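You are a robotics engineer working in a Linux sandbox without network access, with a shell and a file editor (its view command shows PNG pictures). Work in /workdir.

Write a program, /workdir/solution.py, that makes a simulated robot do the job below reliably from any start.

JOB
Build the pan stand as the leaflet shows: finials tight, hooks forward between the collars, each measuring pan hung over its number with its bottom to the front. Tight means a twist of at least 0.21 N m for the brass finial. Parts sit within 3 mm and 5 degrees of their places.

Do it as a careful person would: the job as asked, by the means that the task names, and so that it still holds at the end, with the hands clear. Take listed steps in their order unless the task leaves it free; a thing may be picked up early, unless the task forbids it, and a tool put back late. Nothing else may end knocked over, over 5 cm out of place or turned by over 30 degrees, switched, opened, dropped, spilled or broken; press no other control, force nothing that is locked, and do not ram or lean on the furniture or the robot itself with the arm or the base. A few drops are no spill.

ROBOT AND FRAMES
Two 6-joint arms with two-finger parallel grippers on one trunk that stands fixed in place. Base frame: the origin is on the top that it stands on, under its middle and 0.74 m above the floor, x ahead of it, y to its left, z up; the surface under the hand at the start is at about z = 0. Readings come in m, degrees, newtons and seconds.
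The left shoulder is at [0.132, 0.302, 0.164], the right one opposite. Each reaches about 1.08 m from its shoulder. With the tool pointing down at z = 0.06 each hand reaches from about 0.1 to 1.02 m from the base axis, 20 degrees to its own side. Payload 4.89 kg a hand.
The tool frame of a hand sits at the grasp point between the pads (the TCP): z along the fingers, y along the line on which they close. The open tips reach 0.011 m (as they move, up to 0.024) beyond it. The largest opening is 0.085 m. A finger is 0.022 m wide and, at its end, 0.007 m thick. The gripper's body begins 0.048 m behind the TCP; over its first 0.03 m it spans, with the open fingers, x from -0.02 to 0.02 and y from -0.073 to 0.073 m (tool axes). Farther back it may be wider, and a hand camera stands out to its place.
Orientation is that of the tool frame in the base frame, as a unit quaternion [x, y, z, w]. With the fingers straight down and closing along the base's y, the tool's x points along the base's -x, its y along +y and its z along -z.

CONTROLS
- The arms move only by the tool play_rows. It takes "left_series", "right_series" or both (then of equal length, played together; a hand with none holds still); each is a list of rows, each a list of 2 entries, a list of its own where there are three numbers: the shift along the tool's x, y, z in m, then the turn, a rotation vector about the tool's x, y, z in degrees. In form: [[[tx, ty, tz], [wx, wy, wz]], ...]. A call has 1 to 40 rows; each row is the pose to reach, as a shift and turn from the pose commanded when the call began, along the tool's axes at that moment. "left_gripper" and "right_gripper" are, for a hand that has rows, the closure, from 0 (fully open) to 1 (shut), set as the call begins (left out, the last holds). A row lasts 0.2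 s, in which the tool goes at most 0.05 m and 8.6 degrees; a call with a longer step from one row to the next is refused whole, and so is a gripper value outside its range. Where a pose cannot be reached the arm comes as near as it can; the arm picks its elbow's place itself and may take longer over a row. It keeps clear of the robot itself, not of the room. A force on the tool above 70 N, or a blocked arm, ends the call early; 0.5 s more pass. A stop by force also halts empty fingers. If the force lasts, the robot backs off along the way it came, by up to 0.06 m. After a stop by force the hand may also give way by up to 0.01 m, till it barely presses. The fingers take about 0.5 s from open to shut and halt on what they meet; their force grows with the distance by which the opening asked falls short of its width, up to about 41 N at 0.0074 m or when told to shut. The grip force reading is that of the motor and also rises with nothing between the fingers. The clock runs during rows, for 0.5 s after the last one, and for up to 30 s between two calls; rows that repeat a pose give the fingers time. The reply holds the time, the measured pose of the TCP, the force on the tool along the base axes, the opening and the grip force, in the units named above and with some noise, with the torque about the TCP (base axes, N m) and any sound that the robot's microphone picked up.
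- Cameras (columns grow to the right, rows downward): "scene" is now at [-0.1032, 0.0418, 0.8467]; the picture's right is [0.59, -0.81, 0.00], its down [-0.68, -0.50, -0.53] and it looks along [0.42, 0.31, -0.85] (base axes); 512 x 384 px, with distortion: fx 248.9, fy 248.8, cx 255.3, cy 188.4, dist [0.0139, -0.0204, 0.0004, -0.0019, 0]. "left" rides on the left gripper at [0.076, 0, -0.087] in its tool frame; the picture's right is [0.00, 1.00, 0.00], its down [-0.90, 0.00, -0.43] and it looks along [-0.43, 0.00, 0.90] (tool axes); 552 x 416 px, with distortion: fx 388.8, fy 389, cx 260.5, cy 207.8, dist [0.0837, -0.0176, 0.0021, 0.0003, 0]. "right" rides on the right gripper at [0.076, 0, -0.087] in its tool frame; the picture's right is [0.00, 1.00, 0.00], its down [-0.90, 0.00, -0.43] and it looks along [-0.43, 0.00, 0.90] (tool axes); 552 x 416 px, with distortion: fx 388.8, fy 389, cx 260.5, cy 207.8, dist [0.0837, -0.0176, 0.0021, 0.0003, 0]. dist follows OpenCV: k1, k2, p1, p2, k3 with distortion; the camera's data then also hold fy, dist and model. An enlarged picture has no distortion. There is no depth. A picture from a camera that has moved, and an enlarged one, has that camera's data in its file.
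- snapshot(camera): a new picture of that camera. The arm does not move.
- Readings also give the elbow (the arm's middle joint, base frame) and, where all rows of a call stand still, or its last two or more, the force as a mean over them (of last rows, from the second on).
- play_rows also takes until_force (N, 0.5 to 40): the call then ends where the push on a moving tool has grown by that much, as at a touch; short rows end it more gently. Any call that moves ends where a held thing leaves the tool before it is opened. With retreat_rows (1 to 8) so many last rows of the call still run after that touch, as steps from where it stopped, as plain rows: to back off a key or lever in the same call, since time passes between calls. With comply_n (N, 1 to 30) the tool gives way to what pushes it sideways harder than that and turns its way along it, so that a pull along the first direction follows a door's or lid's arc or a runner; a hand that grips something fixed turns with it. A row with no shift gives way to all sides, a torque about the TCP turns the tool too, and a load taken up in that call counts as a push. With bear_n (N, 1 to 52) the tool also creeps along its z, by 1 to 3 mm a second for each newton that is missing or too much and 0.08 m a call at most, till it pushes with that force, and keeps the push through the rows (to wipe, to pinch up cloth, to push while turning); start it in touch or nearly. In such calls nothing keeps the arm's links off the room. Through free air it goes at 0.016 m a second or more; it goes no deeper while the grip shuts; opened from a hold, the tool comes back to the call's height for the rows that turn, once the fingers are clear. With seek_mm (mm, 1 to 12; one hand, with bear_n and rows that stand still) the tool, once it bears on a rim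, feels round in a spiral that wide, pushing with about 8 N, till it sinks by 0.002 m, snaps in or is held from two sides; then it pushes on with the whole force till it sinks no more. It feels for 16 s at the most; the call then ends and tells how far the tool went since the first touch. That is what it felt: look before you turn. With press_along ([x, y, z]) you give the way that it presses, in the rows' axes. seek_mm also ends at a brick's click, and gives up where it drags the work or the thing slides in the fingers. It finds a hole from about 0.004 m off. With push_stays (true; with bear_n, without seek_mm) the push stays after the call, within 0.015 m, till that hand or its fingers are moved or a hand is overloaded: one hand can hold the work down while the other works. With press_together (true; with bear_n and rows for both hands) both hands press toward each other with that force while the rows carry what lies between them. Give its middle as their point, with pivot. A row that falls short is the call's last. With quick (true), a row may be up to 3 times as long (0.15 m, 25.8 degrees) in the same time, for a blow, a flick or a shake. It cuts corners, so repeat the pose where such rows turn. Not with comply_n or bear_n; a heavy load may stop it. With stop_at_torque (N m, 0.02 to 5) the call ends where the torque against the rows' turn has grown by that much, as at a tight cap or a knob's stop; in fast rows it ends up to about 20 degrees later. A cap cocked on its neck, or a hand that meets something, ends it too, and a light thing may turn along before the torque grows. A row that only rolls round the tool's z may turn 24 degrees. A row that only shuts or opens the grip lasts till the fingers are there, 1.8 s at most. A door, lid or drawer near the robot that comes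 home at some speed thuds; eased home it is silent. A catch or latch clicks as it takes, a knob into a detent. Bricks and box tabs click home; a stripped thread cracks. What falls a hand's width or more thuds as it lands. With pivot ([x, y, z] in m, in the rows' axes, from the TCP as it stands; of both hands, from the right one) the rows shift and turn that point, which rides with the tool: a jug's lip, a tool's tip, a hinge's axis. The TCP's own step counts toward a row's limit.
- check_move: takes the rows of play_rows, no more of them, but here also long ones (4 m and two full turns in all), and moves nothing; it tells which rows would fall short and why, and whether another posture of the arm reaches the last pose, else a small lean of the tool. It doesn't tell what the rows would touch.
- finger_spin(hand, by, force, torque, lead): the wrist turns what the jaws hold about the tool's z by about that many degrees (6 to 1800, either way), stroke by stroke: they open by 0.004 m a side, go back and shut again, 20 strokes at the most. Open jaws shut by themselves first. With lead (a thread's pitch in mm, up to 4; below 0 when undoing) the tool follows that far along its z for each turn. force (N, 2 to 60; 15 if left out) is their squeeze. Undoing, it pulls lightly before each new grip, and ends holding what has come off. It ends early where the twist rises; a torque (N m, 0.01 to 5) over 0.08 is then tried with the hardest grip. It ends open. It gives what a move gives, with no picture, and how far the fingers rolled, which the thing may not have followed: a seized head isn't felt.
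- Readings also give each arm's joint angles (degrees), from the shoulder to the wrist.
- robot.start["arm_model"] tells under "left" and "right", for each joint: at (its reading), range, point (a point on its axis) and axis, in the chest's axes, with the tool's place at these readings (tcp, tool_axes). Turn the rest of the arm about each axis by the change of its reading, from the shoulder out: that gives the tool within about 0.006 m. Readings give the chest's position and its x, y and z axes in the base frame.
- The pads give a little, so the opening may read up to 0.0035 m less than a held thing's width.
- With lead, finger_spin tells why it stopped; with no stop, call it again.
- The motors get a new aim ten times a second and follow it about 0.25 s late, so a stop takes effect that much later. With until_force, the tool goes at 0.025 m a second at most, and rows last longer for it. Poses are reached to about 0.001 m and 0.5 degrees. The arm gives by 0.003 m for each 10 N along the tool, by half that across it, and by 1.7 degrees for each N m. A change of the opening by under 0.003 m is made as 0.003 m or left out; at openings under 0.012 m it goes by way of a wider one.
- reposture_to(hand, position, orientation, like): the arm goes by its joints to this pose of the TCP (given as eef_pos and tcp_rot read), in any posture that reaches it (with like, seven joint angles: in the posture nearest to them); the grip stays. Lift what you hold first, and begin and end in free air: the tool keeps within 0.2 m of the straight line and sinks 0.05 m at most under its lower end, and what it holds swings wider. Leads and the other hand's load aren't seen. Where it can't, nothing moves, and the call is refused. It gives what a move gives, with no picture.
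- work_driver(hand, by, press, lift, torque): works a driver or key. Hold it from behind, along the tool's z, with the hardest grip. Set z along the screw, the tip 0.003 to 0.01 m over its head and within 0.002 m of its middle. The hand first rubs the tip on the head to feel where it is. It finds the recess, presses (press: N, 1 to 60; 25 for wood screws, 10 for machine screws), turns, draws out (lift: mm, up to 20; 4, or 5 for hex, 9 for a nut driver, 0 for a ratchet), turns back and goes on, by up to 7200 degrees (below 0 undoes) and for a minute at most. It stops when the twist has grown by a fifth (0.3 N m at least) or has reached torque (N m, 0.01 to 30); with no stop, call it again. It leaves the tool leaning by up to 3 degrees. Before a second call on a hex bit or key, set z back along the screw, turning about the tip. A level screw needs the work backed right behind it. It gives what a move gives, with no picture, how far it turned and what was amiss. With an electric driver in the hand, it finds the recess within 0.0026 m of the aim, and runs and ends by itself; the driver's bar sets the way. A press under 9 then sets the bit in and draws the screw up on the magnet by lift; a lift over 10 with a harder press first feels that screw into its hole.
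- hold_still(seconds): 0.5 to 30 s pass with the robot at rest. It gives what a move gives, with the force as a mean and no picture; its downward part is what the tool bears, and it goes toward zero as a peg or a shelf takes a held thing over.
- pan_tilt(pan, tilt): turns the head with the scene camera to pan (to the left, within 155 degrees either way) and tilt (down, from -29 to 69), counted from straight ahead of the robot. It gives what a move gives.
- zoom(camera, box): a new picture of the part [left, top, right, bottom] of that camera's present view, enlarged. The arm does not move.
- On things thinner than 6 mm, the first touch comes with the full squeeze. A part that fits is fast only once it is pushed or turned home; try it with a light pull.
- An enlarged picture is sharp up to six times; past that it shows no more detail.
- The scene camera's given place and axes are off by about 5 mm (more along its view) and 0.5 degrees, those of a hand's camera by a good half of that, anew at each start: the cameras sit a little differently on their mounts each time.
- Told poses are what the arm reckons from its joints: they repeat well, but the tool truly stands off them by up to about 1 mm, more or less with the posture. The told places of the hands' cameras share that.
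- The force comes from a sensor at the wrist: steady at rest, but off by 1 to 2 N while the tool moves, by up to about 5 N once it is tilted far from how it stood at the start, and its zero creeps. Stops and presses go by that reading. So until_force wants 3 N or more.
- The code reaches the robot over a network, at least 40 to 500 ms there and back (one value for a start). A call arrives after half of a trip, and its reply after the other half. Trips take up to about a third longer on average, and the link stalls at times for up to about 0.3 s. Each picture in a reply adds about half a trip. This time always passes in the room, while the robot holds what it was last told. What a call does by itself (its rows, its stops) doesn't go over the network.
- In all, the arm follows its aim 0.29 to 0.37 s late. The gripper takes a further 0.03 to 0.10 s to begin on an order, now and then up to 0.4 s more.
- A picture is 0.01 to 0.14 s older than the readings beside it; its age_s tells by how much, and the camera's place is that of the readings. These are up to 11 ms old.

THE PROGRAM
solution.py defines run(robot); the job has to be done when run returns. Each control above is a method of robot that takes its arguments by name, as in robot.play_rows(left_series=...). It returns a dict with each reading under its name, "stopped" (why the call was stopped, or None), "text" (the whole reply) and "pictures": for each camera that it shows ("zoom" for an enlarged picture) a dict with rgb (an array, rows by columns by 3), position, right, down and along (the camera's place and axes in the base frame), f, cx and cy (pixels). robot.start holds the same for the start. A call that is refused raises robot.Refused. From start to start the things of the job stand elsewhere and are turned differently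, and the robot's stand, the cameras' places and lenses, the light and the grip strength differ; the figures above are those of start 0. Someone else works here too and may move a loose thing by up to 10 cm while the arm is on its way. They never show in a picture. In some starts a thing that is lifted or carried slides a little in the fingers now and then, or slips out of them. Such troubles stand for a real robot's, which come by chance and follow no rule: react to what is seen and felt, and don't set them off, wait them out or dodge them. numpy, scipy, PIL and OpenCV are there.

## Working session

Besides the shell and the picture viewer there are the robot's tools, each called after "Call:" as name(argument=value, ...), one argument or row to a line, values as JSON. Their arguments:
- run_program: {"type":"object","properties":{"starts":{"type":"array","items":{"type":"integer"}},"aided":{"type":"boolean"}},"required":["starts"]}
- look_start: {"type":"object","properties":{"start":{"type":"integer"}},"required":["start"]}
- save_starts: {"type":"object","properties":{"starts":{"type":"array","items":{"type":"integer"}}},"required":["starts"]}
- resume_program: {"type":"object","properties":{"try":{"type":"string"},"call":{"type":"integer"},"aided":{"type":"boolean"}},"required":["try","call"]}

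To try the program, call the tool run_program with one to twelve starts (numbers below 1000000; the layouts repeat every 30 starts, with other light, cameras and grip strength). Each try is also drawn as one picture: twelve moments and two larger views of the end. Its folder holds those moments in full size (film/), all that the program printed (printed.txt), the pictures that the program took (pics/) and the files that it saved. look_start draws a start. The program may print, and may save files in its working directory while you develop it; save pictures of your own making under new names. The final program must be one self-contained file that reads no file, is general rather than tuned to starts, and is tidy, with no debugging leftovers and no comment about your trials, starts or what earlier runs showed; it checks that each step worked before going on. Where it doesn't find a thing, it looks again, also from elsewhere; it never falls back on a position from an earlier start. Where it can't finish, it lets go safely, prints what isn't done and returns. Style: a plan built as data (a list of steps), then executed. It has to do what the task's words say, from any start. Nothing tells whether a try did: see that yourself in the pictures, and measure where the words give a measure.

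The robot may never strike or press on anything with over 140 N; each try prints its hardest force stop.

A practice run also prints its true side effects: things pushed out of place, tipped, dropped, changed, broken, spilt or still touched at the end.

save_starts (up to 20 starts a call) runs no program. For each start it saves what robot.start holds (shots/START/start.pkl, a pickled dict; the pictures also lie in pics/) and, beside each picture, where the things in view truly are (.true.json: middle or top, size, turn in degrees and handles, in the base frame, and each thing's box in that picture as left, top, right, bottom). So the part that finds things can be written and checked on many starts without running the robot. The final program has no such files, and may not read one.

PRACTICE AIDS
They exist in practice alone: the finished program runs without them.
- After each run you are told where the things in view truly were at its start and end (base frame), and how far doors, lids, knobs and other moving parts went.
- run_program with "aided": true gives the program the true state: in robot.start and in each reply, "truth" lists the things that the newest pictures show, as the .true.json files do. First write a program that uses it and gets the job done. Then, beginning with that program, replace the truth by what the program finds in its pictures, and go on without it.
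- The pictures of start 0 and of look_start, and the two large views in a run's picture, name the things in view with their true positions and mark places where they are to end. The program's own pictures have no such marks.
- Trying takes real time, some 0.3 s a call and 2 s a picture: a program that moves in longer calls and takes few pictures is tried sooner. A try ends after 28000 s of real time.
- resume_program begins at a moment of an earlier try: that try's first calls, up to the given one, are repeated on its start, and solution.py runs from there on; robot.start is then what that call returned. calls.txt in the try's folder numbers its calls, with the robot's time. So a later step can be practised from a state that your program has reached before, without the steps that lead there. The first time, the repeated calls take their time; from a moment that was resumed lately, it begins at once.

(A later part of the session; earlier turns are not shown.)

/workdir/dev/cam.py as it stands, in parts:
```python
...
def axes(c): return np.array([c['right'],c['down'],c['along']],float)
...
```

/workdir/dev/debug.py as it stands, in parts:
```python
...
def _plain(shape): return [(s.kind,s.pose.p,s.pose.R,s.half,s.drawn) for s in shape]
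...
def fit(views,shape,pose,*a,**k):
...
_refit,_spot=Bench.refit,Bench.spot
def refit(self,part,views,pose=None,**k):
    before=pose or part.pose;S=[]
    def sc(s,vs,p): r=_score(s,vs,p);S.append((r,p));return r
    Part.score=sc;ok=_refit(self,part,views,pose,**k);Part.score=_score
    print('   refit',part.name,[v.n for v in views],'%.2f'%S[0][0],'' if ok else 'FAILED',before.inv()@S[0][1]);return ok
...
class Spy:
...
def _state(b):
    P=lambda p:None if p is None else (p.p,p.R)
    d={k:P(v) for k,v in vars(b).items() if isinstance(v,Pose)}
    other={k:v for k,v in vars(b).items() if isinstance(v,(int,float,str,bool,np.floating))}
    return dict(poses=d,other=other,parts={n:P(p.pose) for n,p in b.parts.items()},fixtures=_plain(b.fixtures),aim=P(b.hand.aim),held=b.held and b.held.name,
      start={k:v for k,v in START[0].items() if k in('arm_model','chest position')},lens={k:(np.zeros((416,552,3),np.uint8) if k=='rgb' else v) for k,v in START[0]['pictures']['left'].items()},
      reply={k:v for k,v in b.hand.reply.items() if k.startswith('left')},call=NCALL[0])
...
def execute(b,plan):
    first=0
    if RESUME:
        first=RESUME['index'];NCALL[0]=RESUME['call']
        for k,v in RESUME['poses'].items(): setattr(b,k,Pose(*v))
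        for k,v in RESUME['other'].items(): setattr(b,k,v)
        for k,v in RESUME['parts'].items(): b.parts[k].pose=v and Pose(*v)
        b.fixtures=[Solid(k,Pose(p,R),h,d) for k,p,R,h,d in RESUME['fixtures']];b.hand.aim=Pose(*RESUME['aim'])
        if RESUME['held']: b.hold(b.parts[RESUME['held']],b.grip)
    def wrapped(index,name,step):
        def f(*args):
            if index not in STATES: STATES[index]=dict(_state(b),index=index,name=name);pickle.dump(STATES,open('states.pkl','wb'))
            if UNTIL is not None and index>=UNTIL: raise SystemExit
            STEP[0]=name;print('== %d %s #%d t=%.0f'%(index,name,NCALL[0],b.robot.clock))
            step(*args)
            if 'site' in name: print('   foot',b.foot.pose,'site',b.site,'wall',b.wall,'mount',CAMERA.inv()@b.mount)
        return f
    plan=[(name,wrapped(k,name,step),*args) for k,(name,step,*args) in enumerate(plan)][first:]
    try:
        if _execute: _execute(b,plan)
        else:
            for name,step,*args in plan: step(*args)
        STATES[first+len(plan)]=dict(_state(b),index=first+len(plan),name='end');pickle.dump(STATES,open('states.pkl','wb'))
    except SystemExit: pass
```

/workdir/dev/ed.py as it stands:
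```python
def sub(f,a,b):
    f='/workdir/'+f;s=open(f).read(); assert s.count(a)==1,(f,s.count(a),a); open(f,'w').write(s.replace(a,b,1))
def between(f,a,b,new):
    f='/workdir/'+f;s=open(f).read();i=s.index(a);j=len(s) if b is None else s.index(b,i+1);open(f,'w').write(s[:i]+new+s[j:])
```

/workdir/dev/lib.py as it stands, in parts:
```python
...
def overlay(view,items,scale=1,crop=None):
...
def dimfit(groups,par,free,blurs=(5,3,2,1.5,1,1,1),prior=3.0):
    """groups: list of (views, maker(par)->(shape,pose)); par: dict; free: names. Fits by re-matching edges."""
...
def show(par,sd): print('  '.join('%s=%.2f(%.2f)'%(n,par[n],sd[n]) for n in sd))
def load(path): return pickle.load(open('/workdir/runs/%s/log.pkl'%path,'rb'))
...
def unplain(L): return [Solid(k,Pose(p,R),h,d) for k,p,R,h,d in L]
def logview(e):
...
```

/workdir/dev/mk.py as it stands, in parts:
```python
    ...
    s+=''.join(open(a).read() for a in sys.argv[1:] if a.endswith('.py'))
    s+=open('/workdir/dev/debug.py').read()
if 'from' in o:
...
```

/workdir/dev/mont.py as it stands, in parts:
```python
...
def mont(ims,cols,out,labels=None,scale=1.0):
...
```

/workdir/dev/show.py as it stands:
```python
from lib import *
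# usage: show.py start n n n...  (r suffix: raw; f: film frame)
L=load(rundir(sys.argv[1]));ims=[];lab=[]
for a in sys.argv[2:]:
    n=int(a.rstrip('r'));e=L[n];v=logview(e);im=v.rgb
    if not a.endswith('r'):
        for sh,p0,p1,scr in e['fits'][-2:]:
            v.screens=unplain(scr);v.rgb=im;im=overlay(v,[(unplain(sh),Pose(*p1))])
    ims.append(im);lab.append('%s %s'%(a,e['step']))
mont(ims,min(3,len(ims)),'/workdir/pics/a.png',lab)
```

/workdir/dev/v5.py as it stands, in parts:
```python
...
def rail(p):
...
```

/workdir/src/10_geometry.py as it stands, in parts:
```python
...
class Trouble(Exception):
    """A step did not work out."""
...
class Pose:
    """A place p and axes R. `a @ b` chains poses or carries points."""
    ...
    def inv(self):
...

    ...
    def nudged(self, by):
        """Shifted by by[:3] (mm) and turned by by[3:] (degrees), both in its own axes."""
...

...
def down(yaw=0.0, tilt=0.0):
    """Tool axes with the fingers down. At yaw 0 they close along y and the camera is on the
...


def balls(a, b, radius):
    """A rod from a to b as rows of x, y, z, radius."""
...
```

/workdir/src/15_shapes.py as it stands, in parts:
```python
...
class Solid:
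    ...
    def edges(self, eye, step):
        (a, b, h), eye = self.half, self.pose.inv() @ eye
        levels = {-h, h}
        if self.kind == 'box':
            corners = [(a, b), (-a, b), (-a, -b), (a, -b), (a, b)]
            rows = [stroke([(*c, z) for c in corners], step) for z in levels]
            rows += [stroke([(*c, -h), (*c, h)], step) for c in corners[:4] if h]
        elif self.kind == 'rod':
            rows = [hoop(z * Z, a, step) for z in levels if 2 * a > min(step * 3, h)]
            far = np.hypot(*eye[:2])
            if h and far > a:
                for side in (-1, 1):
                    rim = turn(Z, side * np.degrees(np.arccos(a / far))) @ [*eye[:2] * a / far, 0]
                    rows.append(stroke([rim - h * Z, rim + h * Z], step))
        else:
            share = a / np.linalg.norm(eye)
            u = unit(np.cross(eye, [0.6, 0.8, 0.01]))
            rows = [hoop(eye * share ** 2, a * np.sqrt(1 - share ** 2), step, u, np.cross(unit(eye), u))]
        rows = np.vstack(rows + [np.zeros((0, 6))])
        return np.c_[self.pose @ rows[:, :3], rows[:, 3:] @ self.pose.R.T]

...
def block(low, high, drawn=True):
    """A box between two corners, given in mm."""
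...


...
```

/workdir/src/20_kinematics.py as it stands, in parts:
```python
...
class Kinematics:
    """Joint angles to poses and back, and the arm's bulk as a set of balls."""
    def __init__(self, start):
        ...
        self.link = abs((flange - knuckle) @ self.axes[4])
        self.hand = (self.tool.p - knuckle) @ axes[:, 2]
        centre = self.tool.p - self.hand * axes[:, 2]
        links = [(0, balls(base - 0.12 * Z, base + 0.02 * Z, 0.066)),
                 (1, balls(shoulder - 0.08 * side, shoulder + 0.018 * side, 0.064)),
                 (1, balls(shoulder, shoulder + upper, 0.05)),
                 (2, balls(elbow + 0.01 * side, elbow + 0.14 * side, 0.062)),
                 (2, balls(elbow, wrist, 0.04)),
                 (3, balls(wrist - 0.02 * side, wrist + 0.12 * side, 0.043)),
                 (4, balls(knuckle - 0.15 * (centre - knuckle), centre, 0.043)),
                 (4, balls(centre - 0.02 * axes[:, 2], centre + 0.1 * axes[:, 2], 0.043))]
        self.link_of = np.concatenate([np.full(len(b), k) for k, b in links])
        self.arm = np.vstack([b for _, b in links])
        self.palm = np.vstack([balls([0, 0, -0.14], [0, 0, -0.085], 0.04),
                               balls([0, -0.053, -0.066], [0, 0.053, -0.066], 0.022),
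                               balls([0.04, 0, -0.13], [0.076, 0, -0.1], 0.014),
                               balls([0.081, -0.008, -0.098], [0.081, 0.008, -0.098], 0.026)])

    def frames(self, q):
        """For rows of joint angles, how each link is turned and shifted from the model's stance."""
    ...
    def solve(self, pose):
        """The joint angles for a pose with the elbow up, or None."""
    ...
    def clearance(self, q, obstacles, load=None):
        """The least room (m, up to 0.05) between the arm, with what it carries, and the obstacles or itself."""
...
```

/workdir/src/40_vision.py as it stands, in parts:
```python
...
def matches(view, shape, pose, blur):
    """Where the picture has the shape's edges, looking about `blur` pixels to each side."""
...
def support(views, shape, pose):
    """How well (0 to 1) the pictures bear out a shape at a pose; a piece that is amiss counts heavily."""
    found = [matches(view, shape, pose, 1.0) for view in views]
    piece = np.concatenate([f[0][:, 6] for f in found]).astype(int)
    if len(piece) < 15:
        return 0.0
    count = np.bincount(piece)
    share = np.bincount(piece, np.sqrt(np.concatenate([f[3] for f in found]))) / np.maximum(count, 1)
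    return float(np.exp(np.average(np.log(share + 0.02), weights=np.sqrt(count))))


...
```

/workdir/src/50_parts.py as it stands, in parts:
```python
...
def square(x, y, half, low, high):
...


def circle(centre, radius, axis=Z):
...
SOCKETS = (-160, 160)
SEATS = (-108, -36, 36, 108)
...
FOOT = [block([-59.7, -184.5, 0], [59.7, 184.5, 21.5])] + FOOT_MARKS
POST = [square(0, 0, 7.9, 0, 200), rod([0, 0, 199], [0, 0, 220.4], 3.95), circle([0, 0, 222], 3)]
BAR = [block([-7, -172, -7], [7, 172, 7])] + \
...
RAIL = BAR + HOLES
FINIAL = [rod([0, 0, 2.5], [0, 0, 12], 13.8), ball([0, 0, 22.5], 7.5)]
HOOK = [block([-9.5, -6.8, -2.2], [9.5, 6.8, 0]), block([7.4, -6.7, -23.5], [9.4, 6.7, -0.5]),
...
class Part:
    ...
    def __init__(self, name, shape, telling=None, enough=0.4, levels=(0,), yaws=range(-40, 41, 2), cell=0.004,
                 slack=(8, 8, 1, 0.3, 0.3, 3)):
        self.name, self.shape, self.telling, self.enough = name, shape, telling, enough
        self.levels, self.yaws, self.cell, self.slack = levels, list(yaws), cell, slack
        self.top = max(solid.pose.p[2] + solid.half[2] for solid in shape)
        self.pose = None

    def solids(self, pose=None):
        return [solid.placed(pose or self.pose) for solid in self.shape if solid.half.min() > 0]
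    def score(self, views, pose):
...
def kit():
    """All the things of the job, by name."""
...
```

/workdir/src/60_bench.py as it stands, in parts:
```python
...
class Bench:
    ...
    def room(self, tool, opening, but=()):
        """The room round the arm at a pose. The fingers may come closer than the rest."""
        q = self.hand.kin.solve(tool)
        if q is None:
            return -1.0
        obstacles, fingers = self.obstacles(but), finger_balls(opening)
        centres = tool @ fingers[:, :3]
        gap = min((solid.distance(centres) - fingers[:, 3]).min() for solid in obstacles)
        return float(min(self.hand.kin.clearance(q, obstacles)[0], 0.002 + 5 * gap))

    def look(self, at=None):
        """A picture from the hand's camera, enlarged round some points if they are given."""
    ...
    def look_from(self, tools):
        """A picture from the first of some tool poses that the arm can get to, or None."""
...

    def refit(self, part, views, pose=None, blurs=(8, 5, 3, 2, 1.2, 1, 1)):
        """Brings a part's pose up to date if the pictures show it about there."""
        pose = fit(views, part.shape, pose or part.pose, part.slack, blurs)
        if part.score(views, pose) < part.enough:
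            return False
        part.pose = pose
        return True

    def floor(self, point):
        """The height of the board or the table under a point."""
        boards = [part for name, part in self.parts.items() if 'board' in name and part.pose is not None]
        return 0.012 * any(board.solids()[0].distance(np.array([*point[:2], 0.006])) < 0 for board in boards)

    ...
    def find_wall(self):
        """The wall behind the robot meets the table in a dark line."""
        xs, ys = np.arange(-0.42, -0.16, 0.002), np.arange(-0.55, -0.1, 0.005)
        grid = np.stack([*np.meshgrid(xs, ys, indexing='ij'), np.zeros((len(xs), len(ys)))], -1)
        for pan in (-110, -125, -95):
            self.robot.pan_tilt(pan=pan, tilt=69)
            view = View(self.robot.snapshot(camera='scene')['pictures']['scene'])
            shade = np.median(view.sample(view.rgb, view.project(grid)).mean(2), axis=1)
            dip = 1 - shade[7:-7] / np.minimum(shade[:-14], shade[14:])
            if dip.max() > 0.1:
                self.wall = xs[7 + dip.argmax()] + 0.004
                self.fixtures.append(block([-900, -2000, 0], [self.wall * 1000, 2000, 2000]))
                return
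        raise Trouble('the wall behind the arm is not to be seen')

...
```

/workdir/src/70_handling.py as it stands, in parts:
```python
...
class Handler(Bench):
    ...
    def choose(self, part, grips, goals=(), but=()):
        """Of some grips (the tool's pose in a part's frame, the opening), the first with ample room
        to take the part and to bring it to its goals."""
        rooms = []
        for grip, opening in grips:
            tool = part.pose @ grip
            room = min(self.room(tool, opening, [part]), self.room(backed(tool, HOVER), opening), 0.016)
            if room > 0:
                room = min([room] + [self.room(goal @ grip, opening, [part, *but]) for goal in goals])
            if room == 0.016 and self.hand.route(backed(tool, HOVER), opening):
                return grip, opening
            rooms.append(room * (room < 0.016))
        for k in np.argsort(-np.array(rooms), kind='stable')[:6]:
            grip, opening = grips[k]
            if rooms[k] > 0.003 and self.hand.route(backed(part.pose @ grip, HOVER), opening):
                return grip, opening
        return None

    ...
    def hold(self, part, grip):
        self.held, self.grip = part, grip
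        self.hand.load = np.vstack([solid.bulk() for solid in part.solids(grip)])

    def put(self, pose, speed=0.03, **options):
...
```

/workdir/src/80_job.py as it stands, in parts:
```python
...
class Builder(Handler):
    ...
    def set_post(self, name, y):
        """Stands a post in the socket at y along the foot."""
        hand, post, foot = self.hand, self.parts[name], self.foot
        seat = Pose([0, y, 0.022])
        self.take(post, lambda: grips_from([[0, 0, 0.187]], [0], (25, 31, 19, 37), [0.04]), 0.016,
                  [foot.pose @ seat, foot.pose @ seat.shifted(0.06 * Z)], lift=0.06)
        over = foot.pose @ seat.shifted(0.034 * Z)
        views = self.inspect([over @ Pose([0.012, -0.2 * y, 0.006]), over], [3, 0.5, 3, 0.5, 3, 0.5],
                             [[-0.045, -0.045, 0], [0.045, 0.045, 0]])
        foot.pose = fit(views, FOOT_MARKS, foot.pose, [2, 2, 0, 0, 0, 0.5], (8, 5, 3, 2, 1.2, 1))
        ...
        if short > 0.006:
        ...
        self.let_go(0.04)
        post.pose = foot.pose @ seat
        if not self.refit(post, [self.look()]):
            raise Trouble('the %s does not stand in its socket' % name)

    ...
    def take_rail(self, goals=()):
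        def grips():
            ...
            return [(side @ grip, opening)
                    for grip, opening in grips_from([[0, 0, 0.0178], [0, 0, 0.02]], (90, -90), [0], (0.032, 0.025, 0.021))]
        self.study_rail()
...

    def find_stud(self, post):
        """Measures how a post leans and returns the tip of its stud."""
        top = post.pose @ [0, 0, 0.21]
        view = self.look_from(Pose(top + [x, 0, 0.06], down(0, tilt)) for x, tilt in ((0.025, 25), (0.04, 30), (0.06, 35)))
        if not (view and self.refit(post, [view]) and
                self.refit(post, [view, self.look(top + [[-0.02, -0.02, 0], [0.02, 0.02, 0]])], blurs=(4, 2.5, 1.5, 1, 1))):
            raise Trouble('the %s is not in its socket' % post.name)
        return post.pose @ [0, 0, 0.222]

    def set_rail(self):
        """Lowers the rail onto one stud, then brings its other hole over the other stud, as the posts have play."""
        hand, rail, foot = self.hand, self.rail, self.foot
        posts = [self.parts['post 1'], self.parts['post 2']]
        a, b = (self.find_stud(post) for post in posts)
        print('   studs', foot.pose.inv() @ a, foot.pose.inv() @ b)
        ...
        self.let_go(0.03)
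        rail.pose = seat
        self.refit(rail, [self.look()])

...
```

View /workdir/pics/a.png

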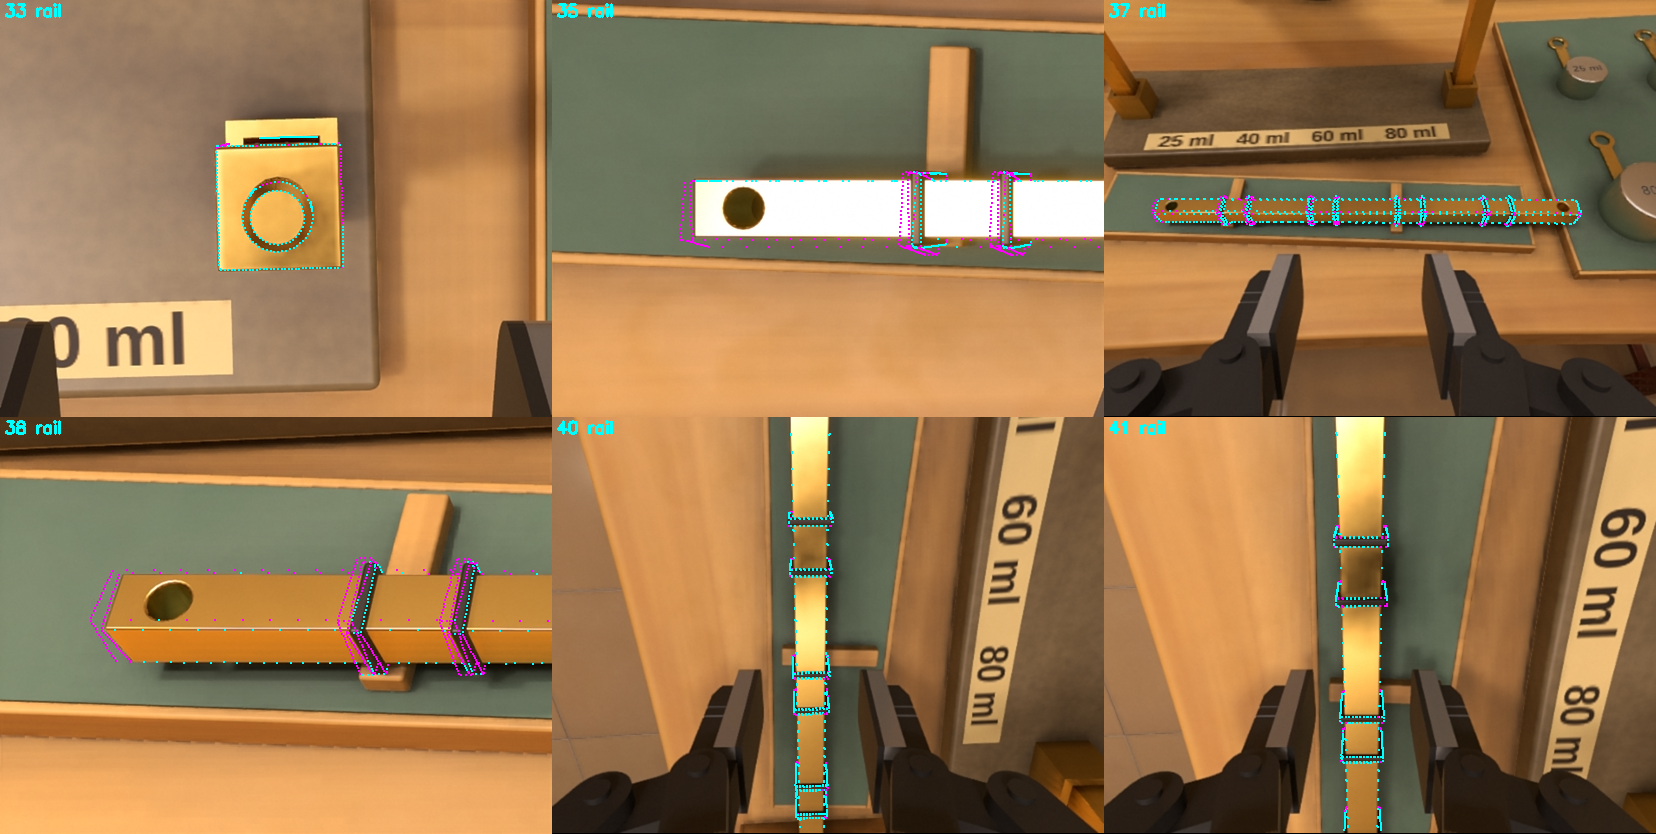

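```bash
cd /workdir; grep "#110" runs/016_start0/notes.txt; ls runs/016_start0/film; cd dev; python3 -c "
from lib import *
L=load('016_start0');e=L[41];T=Pose(*e['tool']);print(T)
st=pickle.load(open('../runs/016_start0/states.pkl','rb'))[9]
kin=Kinematics(st['start']);parts=kit()
for n,p in e['parts'].items(): parts[n].pose=Pose(*p)
for d in (0,0.015,0.03):
  q=kin.solve(T@Pose(d*Z));print(q,{n:round(float(kin.clearance(q,p.solids())[0]),3) for n,p in parts.items() if kin.clearance(q,p.solids())[0]<0.05},[kin.clearance(q,[f]) for f in unplain(st['fixtures'])])
  print([ (R[0]@kin.points[k]+t[0]).round(3) for k,(R,t) in enumerate(kin.frames(q))])
"
```

```text
   #110 play_rows | the left forearm leant on something, up to 75 N hardest press of base, trunk or arm so far: 74 N stops so far: 1 stopped in row 6 (left hand): the arm was blocked (forearm on something outside); the commanded pose is now the measured one
00_0s.png
01_16s.png
02_50s.png
03_67s.png
04_92s.png
05_111s.png
06_132s.png
07_160s.png
08_191s.png
09_213s.png
10_251s.png
11_289s.png
[487.6 469.4  75. ] mm [-91.94   0.97 179.98] deg
[-24.212   3.523 130.397 134.334  90.88   63.84 ] {'post 2': 0.032} [array([0.05]), array([0.05]), array([0.05]), array([0.05]), array([0.05]), array([0.05])]
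[array([0.06 , 0.42 , 0.164]), array([0.117, 0.294, 0.164]), array([0.087, 0.424, 0.588]), array([0.344, 0.54 , 0.316]), array([0.396, 0.424, 0.316]), array([0.488, 0.467, 0.217])]
[-24.244   5.43  131.38  137.225  90.88   63.808] {'post 2': 0.018} [array([0.05]), array([0.05]), array([0.05]), array([0.05]), array([0.05]), array([0.05])]
[array([0.06 , 0.42 , 0.164]), array([0.117, 0.294, 0.164]), array([0.1  , 0.43 , 0.587]), array([0.344, 0.54 , 0.301]), array([0.396, 0.425, 0.301]), array([0.488, 0.467, 0.202])]
[-24.277   7.459 132.274 140.148  90.879  63.775] {'post 2': 0.003} [array([0.05]), array([0.05]), array([0.05]), array([0.05]), array([0.05]), array([0.05])]
[array([0.06 , 0.42 , 0.164]), array([0.117, 0.294, 0.164]), array([0.113, 0.436, 0.585]), array([0.344, 0.541, 0.286]), array([0.396, 0.425, 0.286]), array([0.488, 0.467, 0.187])]
```

View /workdir/runs/016_start0/film.png

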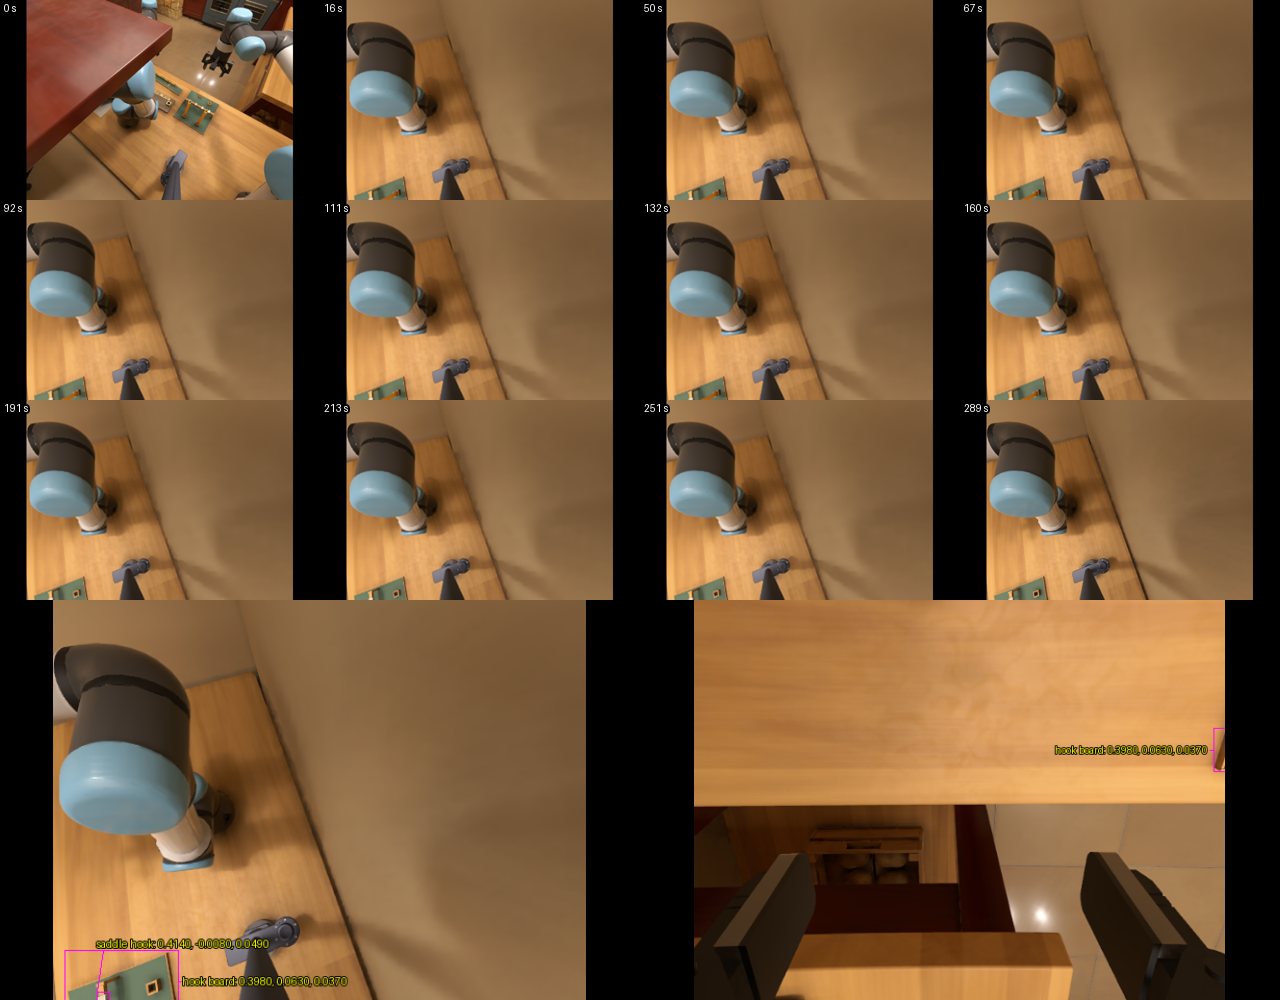

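```bash
cd /workdir/dev; python3 - <<'E'
from lib import *
L=load('016_start0');V=[logview(L[n]) for n in (35,36,38,39)]
P0=Pose([0.4881,0.4699,0.0273],Rotation.from_euler('ZYX',[-1.98,1.2,-0.03],degrees=True).as_matrix())
def mk(p):
    sh=[block([-p['w'],-p['L'],-p['w']],[p['w'],p['L'],p['w']])]+[block([-p['c'], y + d - p['t'], -p['c']], [p['c'], y + d + p['t'], p['c']]) for y in SEATS for d in (-p['d'],p['d'])]+[circle([0,s*p['hy'],p['w']],p['r']) for s in(-1,1)]
    return sh,P0.nudged([p['x'],p['y'],p['z'],p['a'],p['b'],p['g']])
for vs in (V[:2],V[2:],V):
  par,sd=dimfit([(vs,mk)],dict(w=7,L=172,c=8.8,t=1.5,d=10.5,hy=160,r=5,x=0,y=0,z=0,a=0,b=0,g=0),['w','L','c','t','hy','r','x','y','z','a','b','g'],blurs=(10,7,5,3,2,1.5,1,1));show(par,sd)
mont([overlay(v,[mk(par)]) for v in V],2,'/workdir/pics/a.png')
E
```

```text
w=6.72(0.03)  L=172.10(0.06)  c=8.80(0.03)  t=1.62(0.02)  hy=160.61(0.06)  r=4.99(0.03)  x=-0.07(0.03)  y=0.37(0.04)  z=-0.88(0.07)  a=0.12(0.04)  b=-0.81(0.25)  g=-0.07(0.01)
w=6.84(0.02)  L=171.66(0.09)  c=7.69(0.10)  t=1.75(0.02)  hy=159.91(0.09)  r=4.80(0.04)  x=0.29(0.08)  y=0.27(0.04)  z=-0.09(0.13)  a=0.03(0.04)  b=-1.10(0.25)  g=-0.02(0.03)
w=6.81(0.02)  L=172.05(0.05)  c=8.77(0.02)  t=1.63(0.02)  hy=160.50(0.05)  r=4.91(0.03)  x=-0.08(0.02)  y=0.36(0.02)  z=-0.82(0.04)  a=0.09(0.02)  b=-1.16(0.18)  g=-0.07(0.01)
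```

View /workdir/pics/a.png

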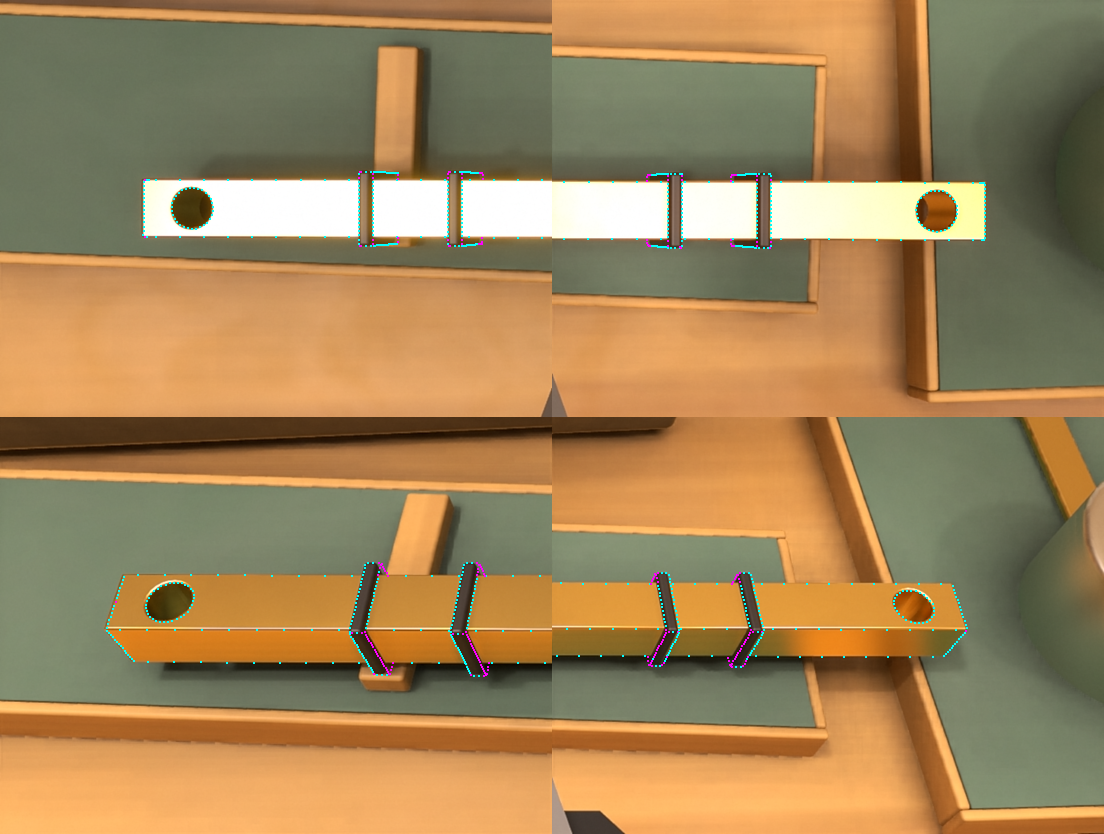

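```bash
cd /workdir/dev; python3 - <<'E'
from ed import *
sub('src/50_parts.py',"POST = [square(0, 0, 7.9,","POST = [square(0, 0, 8,")
between('src/50_parts.py','BAR = ','FINIAL = ','''BAR = [block([-6.9, -172, -6.9], [6.9, 172, 6.9])] + \\
      [block([-8.8, y + d - 1.5, -8.8], [8.8, y + d + 1.5, 8.8]) for y in SEATS for d in (-10.5, 10.5)]
HOLES = [circle([0, y, z], 4.9) for y in SOCKETS for z in (-7, 7)] + [block([-7, -172, -7], [7, 172, 7], drawn=False)]
''')
sub('src/50_parts.py','''        self.pose = None

''','''        self.base = self.local = None

    @property
    def pose(self):
        return self.base.pose @ self.local if self.base else self.local

    @pose.setter
    def pose(self, pose):
        self.local = self.base.pose.inv() @ pose if self.base else pose

    def rest(self, base, local):
        """Lets the part ride on another one (or on none) at a pose in that one's frame."""
        self.base, self.local = base, local

''')
sub('src/15_shapes.py',"            if h and far > a:","            if not h and abs(eye[2]) < 0.35 * far:\n                rows = []\n            if h and far > a:")
sub('src/40_vision.py','''    found = [matches(view, shape, pose, 1.0) for view in views]
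    piece''','''    ranges = [min(np.linalg.norm(pose @ solid.pose.p - view.pose.p) for solid in shape) for view in views]
    found = [matches(view, shape, pose, max(0.00025 * view.f[0] / far, 1)) for view, far in zip(views, ranges)]
    piece''')
sub('src/20_kinematics.py',"(3, balls(wrist - 0.02 * side, wrist + 0.12 * side, 0.043))","(3, balls(wrist - 0.028 * side, wrist + 0.128 * side, 0.047))")
sub('src/20_kinematics.py',"(4, balls(knuckle - 0.15 * (centre - knuckle), centre, 0.043))","(4, balls(knuckle - 0.25 * (centre - knuckle), centre, 0.046))")
sub('src/20_kinematics.py',"centre + 0.1 * axes[:, 2], 0.043)","centre + 0.09 * axes[:, 2], 0.045)")
sub('src/60_bench.py',"0.002 + 5 * gap","0.008 + 4 * gap")
sub('src/70_handling.py',"rooms[k] > 0.003","rooms[k] > 0.008")
sub('src/70_handling.py',"        self.held, self.grip = part, grip\n","        self.held, self.grip = part, grip\n        part.rest(None, part.pose)\n")
sub('src/60_bench.py',"self.wall * 1000, 2000, 2000]))\n","self.wall * 1000, 2000, 2000]))\n                self.robot.pan_tilt(pan=32, tilt=52)\n")
between('src/60_bench.py','    def refit(','    def floor(','''    def refit(self, part, views, pose=None, blurs=(8, 5, 3, 2, 1.2, 1, 1), slack=None):
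        """Brings a part's pose up to date if the pictures show it about there."""
        pose = fit(views, part.shape, pose or part.pose, slack or part.slack, blurs)
        if part.score(views, pose) < part.enough:
            return False
        part.pose = pose
        return True

''')
sub('src/80_job.py',"        post.pose = foot.pose @ seat\n","        post.rest(foot, seat)\n")
sub('src/80_job.py',"(90, -90), [0], (0.032","(90, -90), (15, 25, 0, -15, 35), (0.032")
between('src/80_job.py','    def find_stud(','    def set_rail(','''    def find_stud(self, post):
        """Measures how a post leans and returns the tip of its stud."""
        top = post.pose @ [0, 0, 0.21]
        view = self.look_from(Pose(top + [x, 0, 0.06], down(0, tilt)) for x, tilt in ((0.025, 25), (0.04, 30), (0.06, 35)))
        upright = self.foot.pose @ Pose([0, np.copysign(0.16, post.local.p[1]), 0.022])
        if view:
            views = [view, self.look(top + [[-0.02, -0.02, 0], [0.02, 0.02, 0]])]
            view.screens = views[1].screens = view.screens + (self.rail.solids() if self.rail.base else [])
            lean = [0.2, 0.2, 0, 1.5, 1.5, 1]
            if self.refit(post, views[:1], upright, (12, 8, 5, 3, 2, 1), lean) and self.refit(post, views, None, (4, 2.5, 1.5, 1), lean):
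                return post.pose @ [0, 0, 0.222]
        raise Trouble('the %s is not in its socket' % post.name)

''')
sub('src/80_job.py',"        rail.pose = seat\n","        rail.rest(foot, foot.pose.inv() @ seat)\n")
sub('dev/debug.py',"def refit(self,part,views,pose=None,**k):","def refit(self,part,views,pose=None,*a,**k):")
sub('dev/debug.py',"_refit(self,part,views,pose,**k)","_refit(self,part,views,pose,*a,**k)")
sub('dev/debug.py',"fixtures=_plain(b.fixtures),","bases={n:p.base and p.base.name for n,p in b.parts.items()},fixtures=_plain(b.fixtures),")
sub('dev/debug.py',"b.parts[k].pose=v and Pose(*v)\n","b.parts[k].pose=v and Pose(*v)\n        for k,v in RESUME['bases'].items():\n            if v: b.parts[k].rest(b.parts[v],b.parts[v].pose.inv()@b.parts[k].pose)\n")
E
python3 - <<'E'
from lib import *
L=load('016_start0');V=[logview(L[n]) for n in range(34,40)]
P0=Pose([0.4881,0.4699,0.0273],Rotation.from_euler('ZYX',[-1.98,1.2,-0.03],degrees=True).as_matrix())
p=fit(V,BAR,P0,(5,5,5,3,8,2),(10,6,4,2.5,1.5,1,1));print(p,support(V,BAR,p),[support(V,HOLES,p.nudged([0,0,0,0,r,0])) for r in(0,90)])
E
python3 mk.py until=10
```

```text
[488.  470.1  26.5] mm [-2.06 -0.    0.08] deg 0.6471889169970565 [0.7831013521759587, 0.07449116064529925]
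```

Call:
run_program(
  starts=[0],
)

```text
start 0: the program ran to its end; ended at 248 s after 111 calls; force stops 0; side effects: none; picture: runs/017_start0/film.png
truly, at the start (base frame, m): limestone foot middle [0.297, 0.41, 0.024], turned 93.0 degrees; square brass post middle [0.299, 0.012, 0.123], turned 91.0 degrees; square brass post middle [0.297, 0.112, 0.123], turned 91.0 degrees; collared brass rail middle [0.488, 0.47, 0.027], turned -92.0 degrees; saddle hook middle [0.414, -0.008, 0.049], turned 91.0 degrees; saddle hook middle [0.413, 0.04, 0.049], turned 91.0 degrees; saddle hook middle [0.412, 0.088, 0.049], turned 91.0 degrees; saddle hook middle [0.411, 0.136, 0.049], turned 91.0 degrees; large measuring pan middle [0.456, 0.7, 0.029], turned -90.0 degrees; brass finial middle [0.494, 0.015, 0.027], turned 91.0 degrees; brass finial middle [0.511, 0.099, 0.027], turned 2.0 degrees; rail board middle [0.474, 0.425, 0.009], turned 86.0 degrees; hook board middle [0.398, 0.063, 0.037], turned 91.0 degrees; pan board middle [0.375, 0.75, 0.006], turned 90.0 degrees
truly, at the end (base frame, m): limestone foot middle [0.354, 0.404, 0.024], turned 91.0 degrees; square brass post middle [0.358, 0.244, 0.132], turned 91.0 degrees; collared brass rail middle [0.564, 0.467, 0.009], turned -91.0 degrees; saddle hook middle [0.414, -0.008, 0.049], turned 91.0 degrees; saddle hook middle [0.413, 0.04, 0.049], turned 91.0 degrees; saddle hook middle [0.412, 0.088, 0.049], turned 91.0 degrees; saddle hook middle [0.411, 0.136, 0.049], turned 91.0 degrees; large measuring pan middle [0.456, 0.7, 0.029], turned -90.0 degrees; brass finial middle [0.494, 0.015, 0.027], turned 91.0 degrees; brass finial middle [0.511, 0.099, 0.027],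 turned 2.0 degrees; rail board middle [0.474, 0.425, 0.009], turned 86.0 degrees; pan board middle [0.375, 0.75, 0.006], turned 90.0 degrees; hook board middle [0.398, 0.063, 0.037], turned 91.0 degrees
rail | <run_path>.Slipped: the fingers are empty
END clock 248 real 148 calls 111 pics 42
```

```bash
cd /workdir; cat > dev/notes.sh <<'E'
#!/bin/bash
# notes.sh RUNPREFIX [from pattern]
for d in $(ls -d /workdir/runs/$1*); do echo "--- $(basename $d)"; sed -n "/${2:-==}/,\$p" $d/notes.txt | grep -v '^  File\|^    [a-z~^]\|^      \|^Traceback' | cut -c1-${3:-220}; done
E
chmod +x dev/notes.sh; dev/notes.sh 017 "6 post 1"; tail -8 runs/017_start0/calls.txt
```

```text
--- 017_start0
== 6 post 1 #48 t=130
   refit post 1 [16] 0.77  [-0.   0.2  0. ] mm [-1.4 -0.  -0.5] deg
   refit post 1 [17] 0.63  [0.7 1.8 0. ] mm [ 0.05 -0.2   0.43] deg
   refit post 1 [16, 17] 0.68  [-0.   0.4  0. ] mm [0.76 0.01 0.12] deg
   inspect 21 [0.74] [-2.  -0.3 -4.5] mm [-0.    0.72 -0.09] deg
   #64 play_rows | stopped in row 15 (left hand): touch
   short -0.0012556416610573183 [-2.3 -1.3  2.1]
   refit post 1 [22] 0.89  [-1.6 -0.2  0. ] mm [ 0.1  -0.62  0.  ] deg
== 7 foot #67 t=164
== 8 post 2 #67 t=164
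   refit post 2 [23] 0.76  [-0.9 -0.5  0. ] mm [-0.73  0.09 -0.71] deg
   refit post 2 [24] 0.63  [1.7 2.6 0. ] mm [-0.14 -0.38  0.62] deg
   refit post 2 [23, 24] 0.67  [-0.   0.6 -0. ] mm [ 0.3  -0.    0.18] deg
   inspect 28 [0.75] [-1.4  0.4 -5.5] mm [0.09 0.67 0.13] deg
   #84 play_rows | stopped in row 16 (left hand): touch
   short -0.001887917992024809 [-1.7 -1.2  1.7]
   refit post 2 [29] 0.91  [-1.8 -0.7  0. ] mm [ 0.39 -0.58  0.17] deg
== 9 rail #87 t=206
   refit post 1 [30] 0.77  [-0.  0.  0.] mm [ 0.24 -0.99  0.3 ] deg
   refit post 1 [30, 31] 0.85  [ 0.  -0.1  0. ] mm [ 0.11 -0.05 -0.11] deg
   refit post 2 [32] 0.80  [-0. -0.  0.] mm [ 0.   -1.04  0.28] deg
   refit post 2 [32, 33] 0.87  [ 0.1  0.1 -0. ] mm [ 0.4   0.01 -0.04] deg
   studs [-0.004  -0.1608  0.244 ] [-0.0038  0.1591  0.244 ]
   rail [0.59, 0.59, 0.57] [488.6 469.4  27.5] mm [-2.05  0.11 -0.21] deg [0.606501016929188, 0.0911214183766621]
   refit rail [40] 0.71  [-0.4  0.6 -1.8] mm [ 0.1   0.5  -0.19] deg
   refit rail [41] 0.70  [ 0.1  0.1 -0. ] mm [-0.01 -0.28  0.28] deg
   refit rail [40, 41] 0.69  [-0.  -0.   0.1] mm [ 0.   -0.27  0.26] deg
   #111 play_rows | stopped in row 7 (left hand): the held thing left the tool; the commanded pose is now the measured one
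   inspect 41 [] [0. 0. 0.] mm [0. 0. 0.] deg
<run_path>.Slipped: the fingers are empty

104 234.2 s snapshot
105 236.2 s play_rows
106 236.5 s snapshot
107 238.2 s play_rows
108 240.8 s play_rows
109 242.6 s play_rows
110 245.8 s play_rows
111 248.2 s play_rows
```

View /workdir/runs/017_start0/film.png

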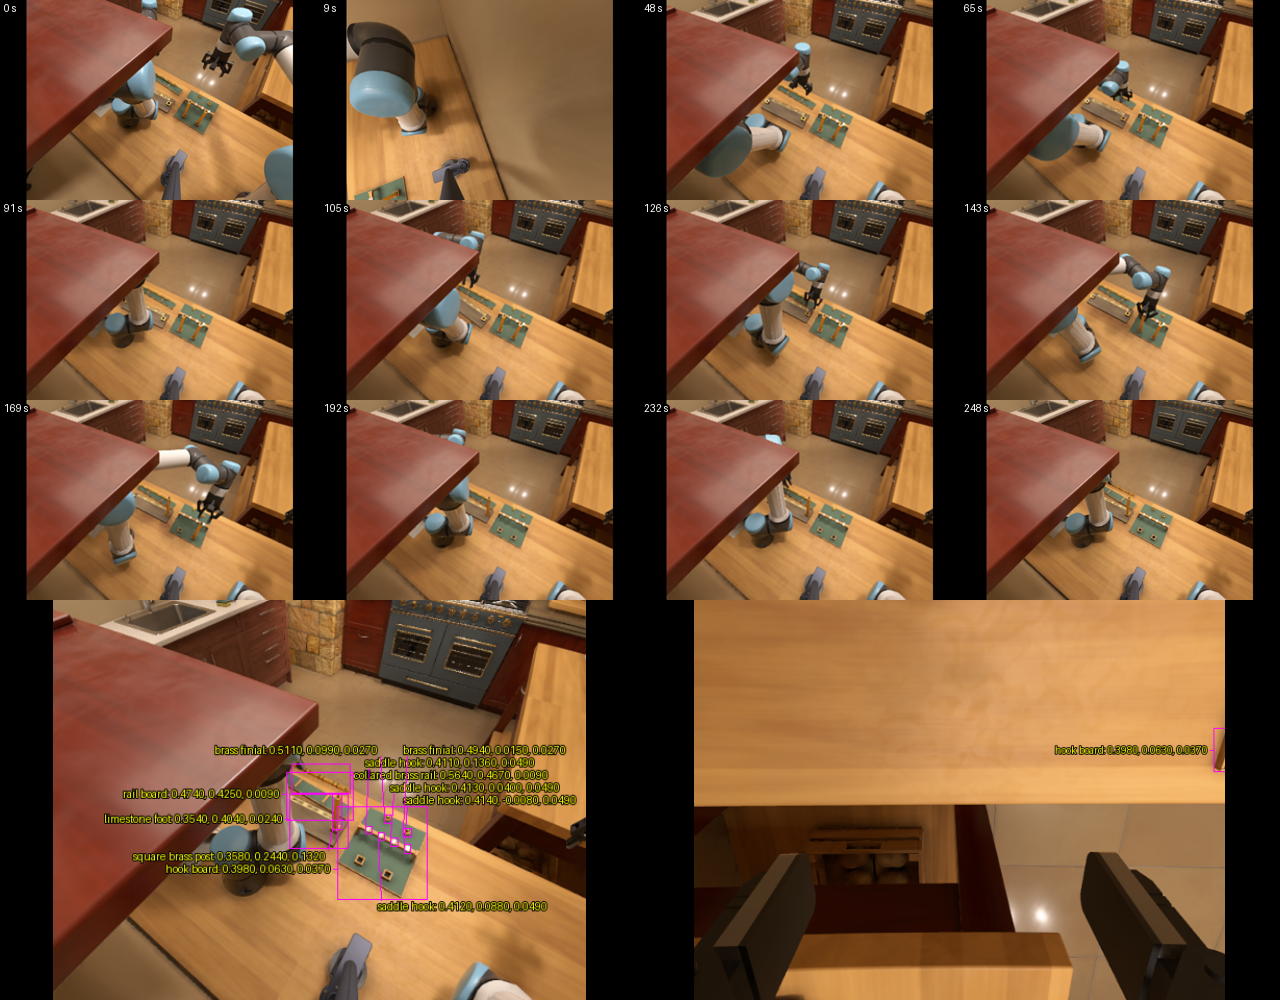

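```bash
cd /workdir; cat > solution.py <<'E'
import cv2,numpy as np
def run(robot):
    print(robot.start['text'])
    robot.snapshot(camera='left')
    for k in range(3):
        r=robot.hold_still(seconds=3);print({k:v for k,v in r.items() if k.startswith('left') and 'joint' not in k})
    robot.snapshot(camera='left')
E
cd dev; python3 show.py 0 40 41
```

```text
(no output)
```

Call:
resume_program(
  try="017_start0",
  call=110,
)

```text
start 0: the program ran to its end; ended at 258 s after 5 calls; force stops 0; side effects: ps rail is still touched; picture: runs/018_start0/film.png
truly, at the start (base frame, m): limestone foot middle [0.297, 0.41, 0.024], turned 93.0 degrees; square brass post middle [0.299, 0.012, 0.123], turned 91.0 degrees; square brass post middle [0.297, 0.112, 0.123], turned 91.0 degrees; collared brass rail middle [0.488, 0.47, 0.027], turned -92.0 degrees; saddle hook middle [0.414, -0.008, 0.049], turned 91.0 degrees; saddle hook middle [0.413, 0.04, 0.049], turned 91.0 degrees; saddle hook middle [0.412, 0.088, 0.049], turned 91.0 degrees; saddle hook middle [0.411, 0.136, 0.049], turned 91.0 degrees; large measuring pan middle [0.456, 0.7, 0.029], turned -90.0 degrees; brass finial middle [0.494, 0.015, 0.027], turned 91.0 degrees; brass finial middle [0.511, 0.099, 0.027], turned 2.0 degrees; rail board middle [0.474, 0.425, 0.009], turned 86.0 degrees; hook board middle [0.398, 0.063, 0.037], turned 91.0 degrees; pan board middle [0.375, 0.75, 0.006], turned 90.0 degrees
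truly, at the end (base frame, m): limestone foot middle [0.354, 0.404, 0.024], turned 91.0 degrees; square brass post middle [0.358, 0.244, 0.132], turned 91.0 degrees; collared brass rail middle [0.488, 0.47, 0.077], turned -92.0 degrees; saddle hook middle [0.414, -0.008, 0.049], turned 91.0 degrees; saddle hook middle [0.413, 0.04, 0.049], turned 91.0 degrees; saddle hook middle [0.412, 0.088, 0.049], turned 91.0 degrees; saddle hook middle [0.411, 0.136, 0.049], turned 91.0 degrees; brass finial middle [0.494, 0.015, 0.027], turned 91.0 degrees; brass finial middle [0.511, 0.099, 0.027], turned 2.0 degrees; rail board middle [0.474, 0.425, 0.009], turned 86.0 degrees; hook board middle [0.398, 0.063, 0.037], turned 91.0 degrees
clock: 245.8
left_eef_pos: [0.4879, 0.4703, 0.0939]
left_tcp_rot: [-0.664, 0.685, -0.209, -0.216]
left_wrist_force: [2.1, 0.1, -3.0]
left_torque: [-0.03, 0.27, -0.26]
left_opening: 0.014
left_grip_force: 41.0
left_joint angles: [-40.1, 8.2, 0.0, 121.5, 104.5, 64.8, 42.3]
left_elbow: [0.1111, 0.4531, 0.5852]
right_eef_pos: [0.4502, -0.3601, 0.3305]
right_tcp_rot: [0.0, 1.0, 0.0, 0.0]
right_wrist_force: [-0.8, -0.2, -0.1]
right_torque: [0.03, -0.1, 0.0]
right_opening: 0.0853
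right_grip_force: 0.0
right_joint angles: [-11.1, -16.5, 0.0, 106.3, 89.8, 90.0, -11.1]
right_elbow: [-0.0569, -0.3901, 0.5721]
left joints allow a turn about the tool's z of: [210.0, -130.0]
chest position: [0.0, 0.0, 0.164]
chest axes: [[1.0, 0.0, 0.0], [0.0, 1.0, 0.0], [0.0, 0.0, 1.0]]
head pan, tilt: [32.1, 51.9]
{'left_eef_pos': [0.4879, 0.4703, 0.0939], 'left_tcp_rot': [-0.664, 0.685, -0.209, -0.216], 'left_wrist_force': [2.2, 0.4, -3.0], 'left_mean force': [2.03, 0.09, -2.99], 'left_torque': [-0.07, 0.27, -0.27], 'left_opening': 0.014, 'left_grip_force': 40.7, 'left_elbow': [0.1112, 0.4538, 0.5849]}
{'left_eef_pos': [0.4879, 0.4703, 0.0939], 'left_tcp_rot': [-0.664, 0.685, -0.209, -0.216], 'left_wrist_force': [2.0, -0.1, -3.0], 'left_mean force': [2.1, 0.1, -2.98], 'left_torque': [-0.01, 0.25, -0.26], 'left_opening': 0.014, 'left_grip_force': 41.2, 'left_elbow': [0.1112, 0.4538, 0.5849]}
{'left_eef_pos': [0.4879, 0.4703, 0.0939], 'left_tcp_rot': [-0.664, 0.685, -0.209, -0.216], 'left_wrist_force': [2.1, -0.1, -3.0], 'left_mean force': [2.12, 0.06, -3.0], 'left_torque': [-0.01, 0.27, -0.27], 'left_opening': 0.014, 'left_grip_force': 41.0, 'left_elbow': [0.1112, 0.4538, 0.5849]}
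```

```bash
cd /workdir; ls runs/018_start0/pics | tail -5; cd dev; python3 -c "
from lib import *
f=sorted(glob.glob('../runs/018_start0/pics/*left.png'))
L=load('017_start0')
mont([logview(L[41]).rgb]+[cv2.imread(x)[...,::-1] for x in f[-2:]],3,'/workdir/pics/a.png')"
```

```text
138_left.json
138_left.png
142_left.json
142_left.png
```

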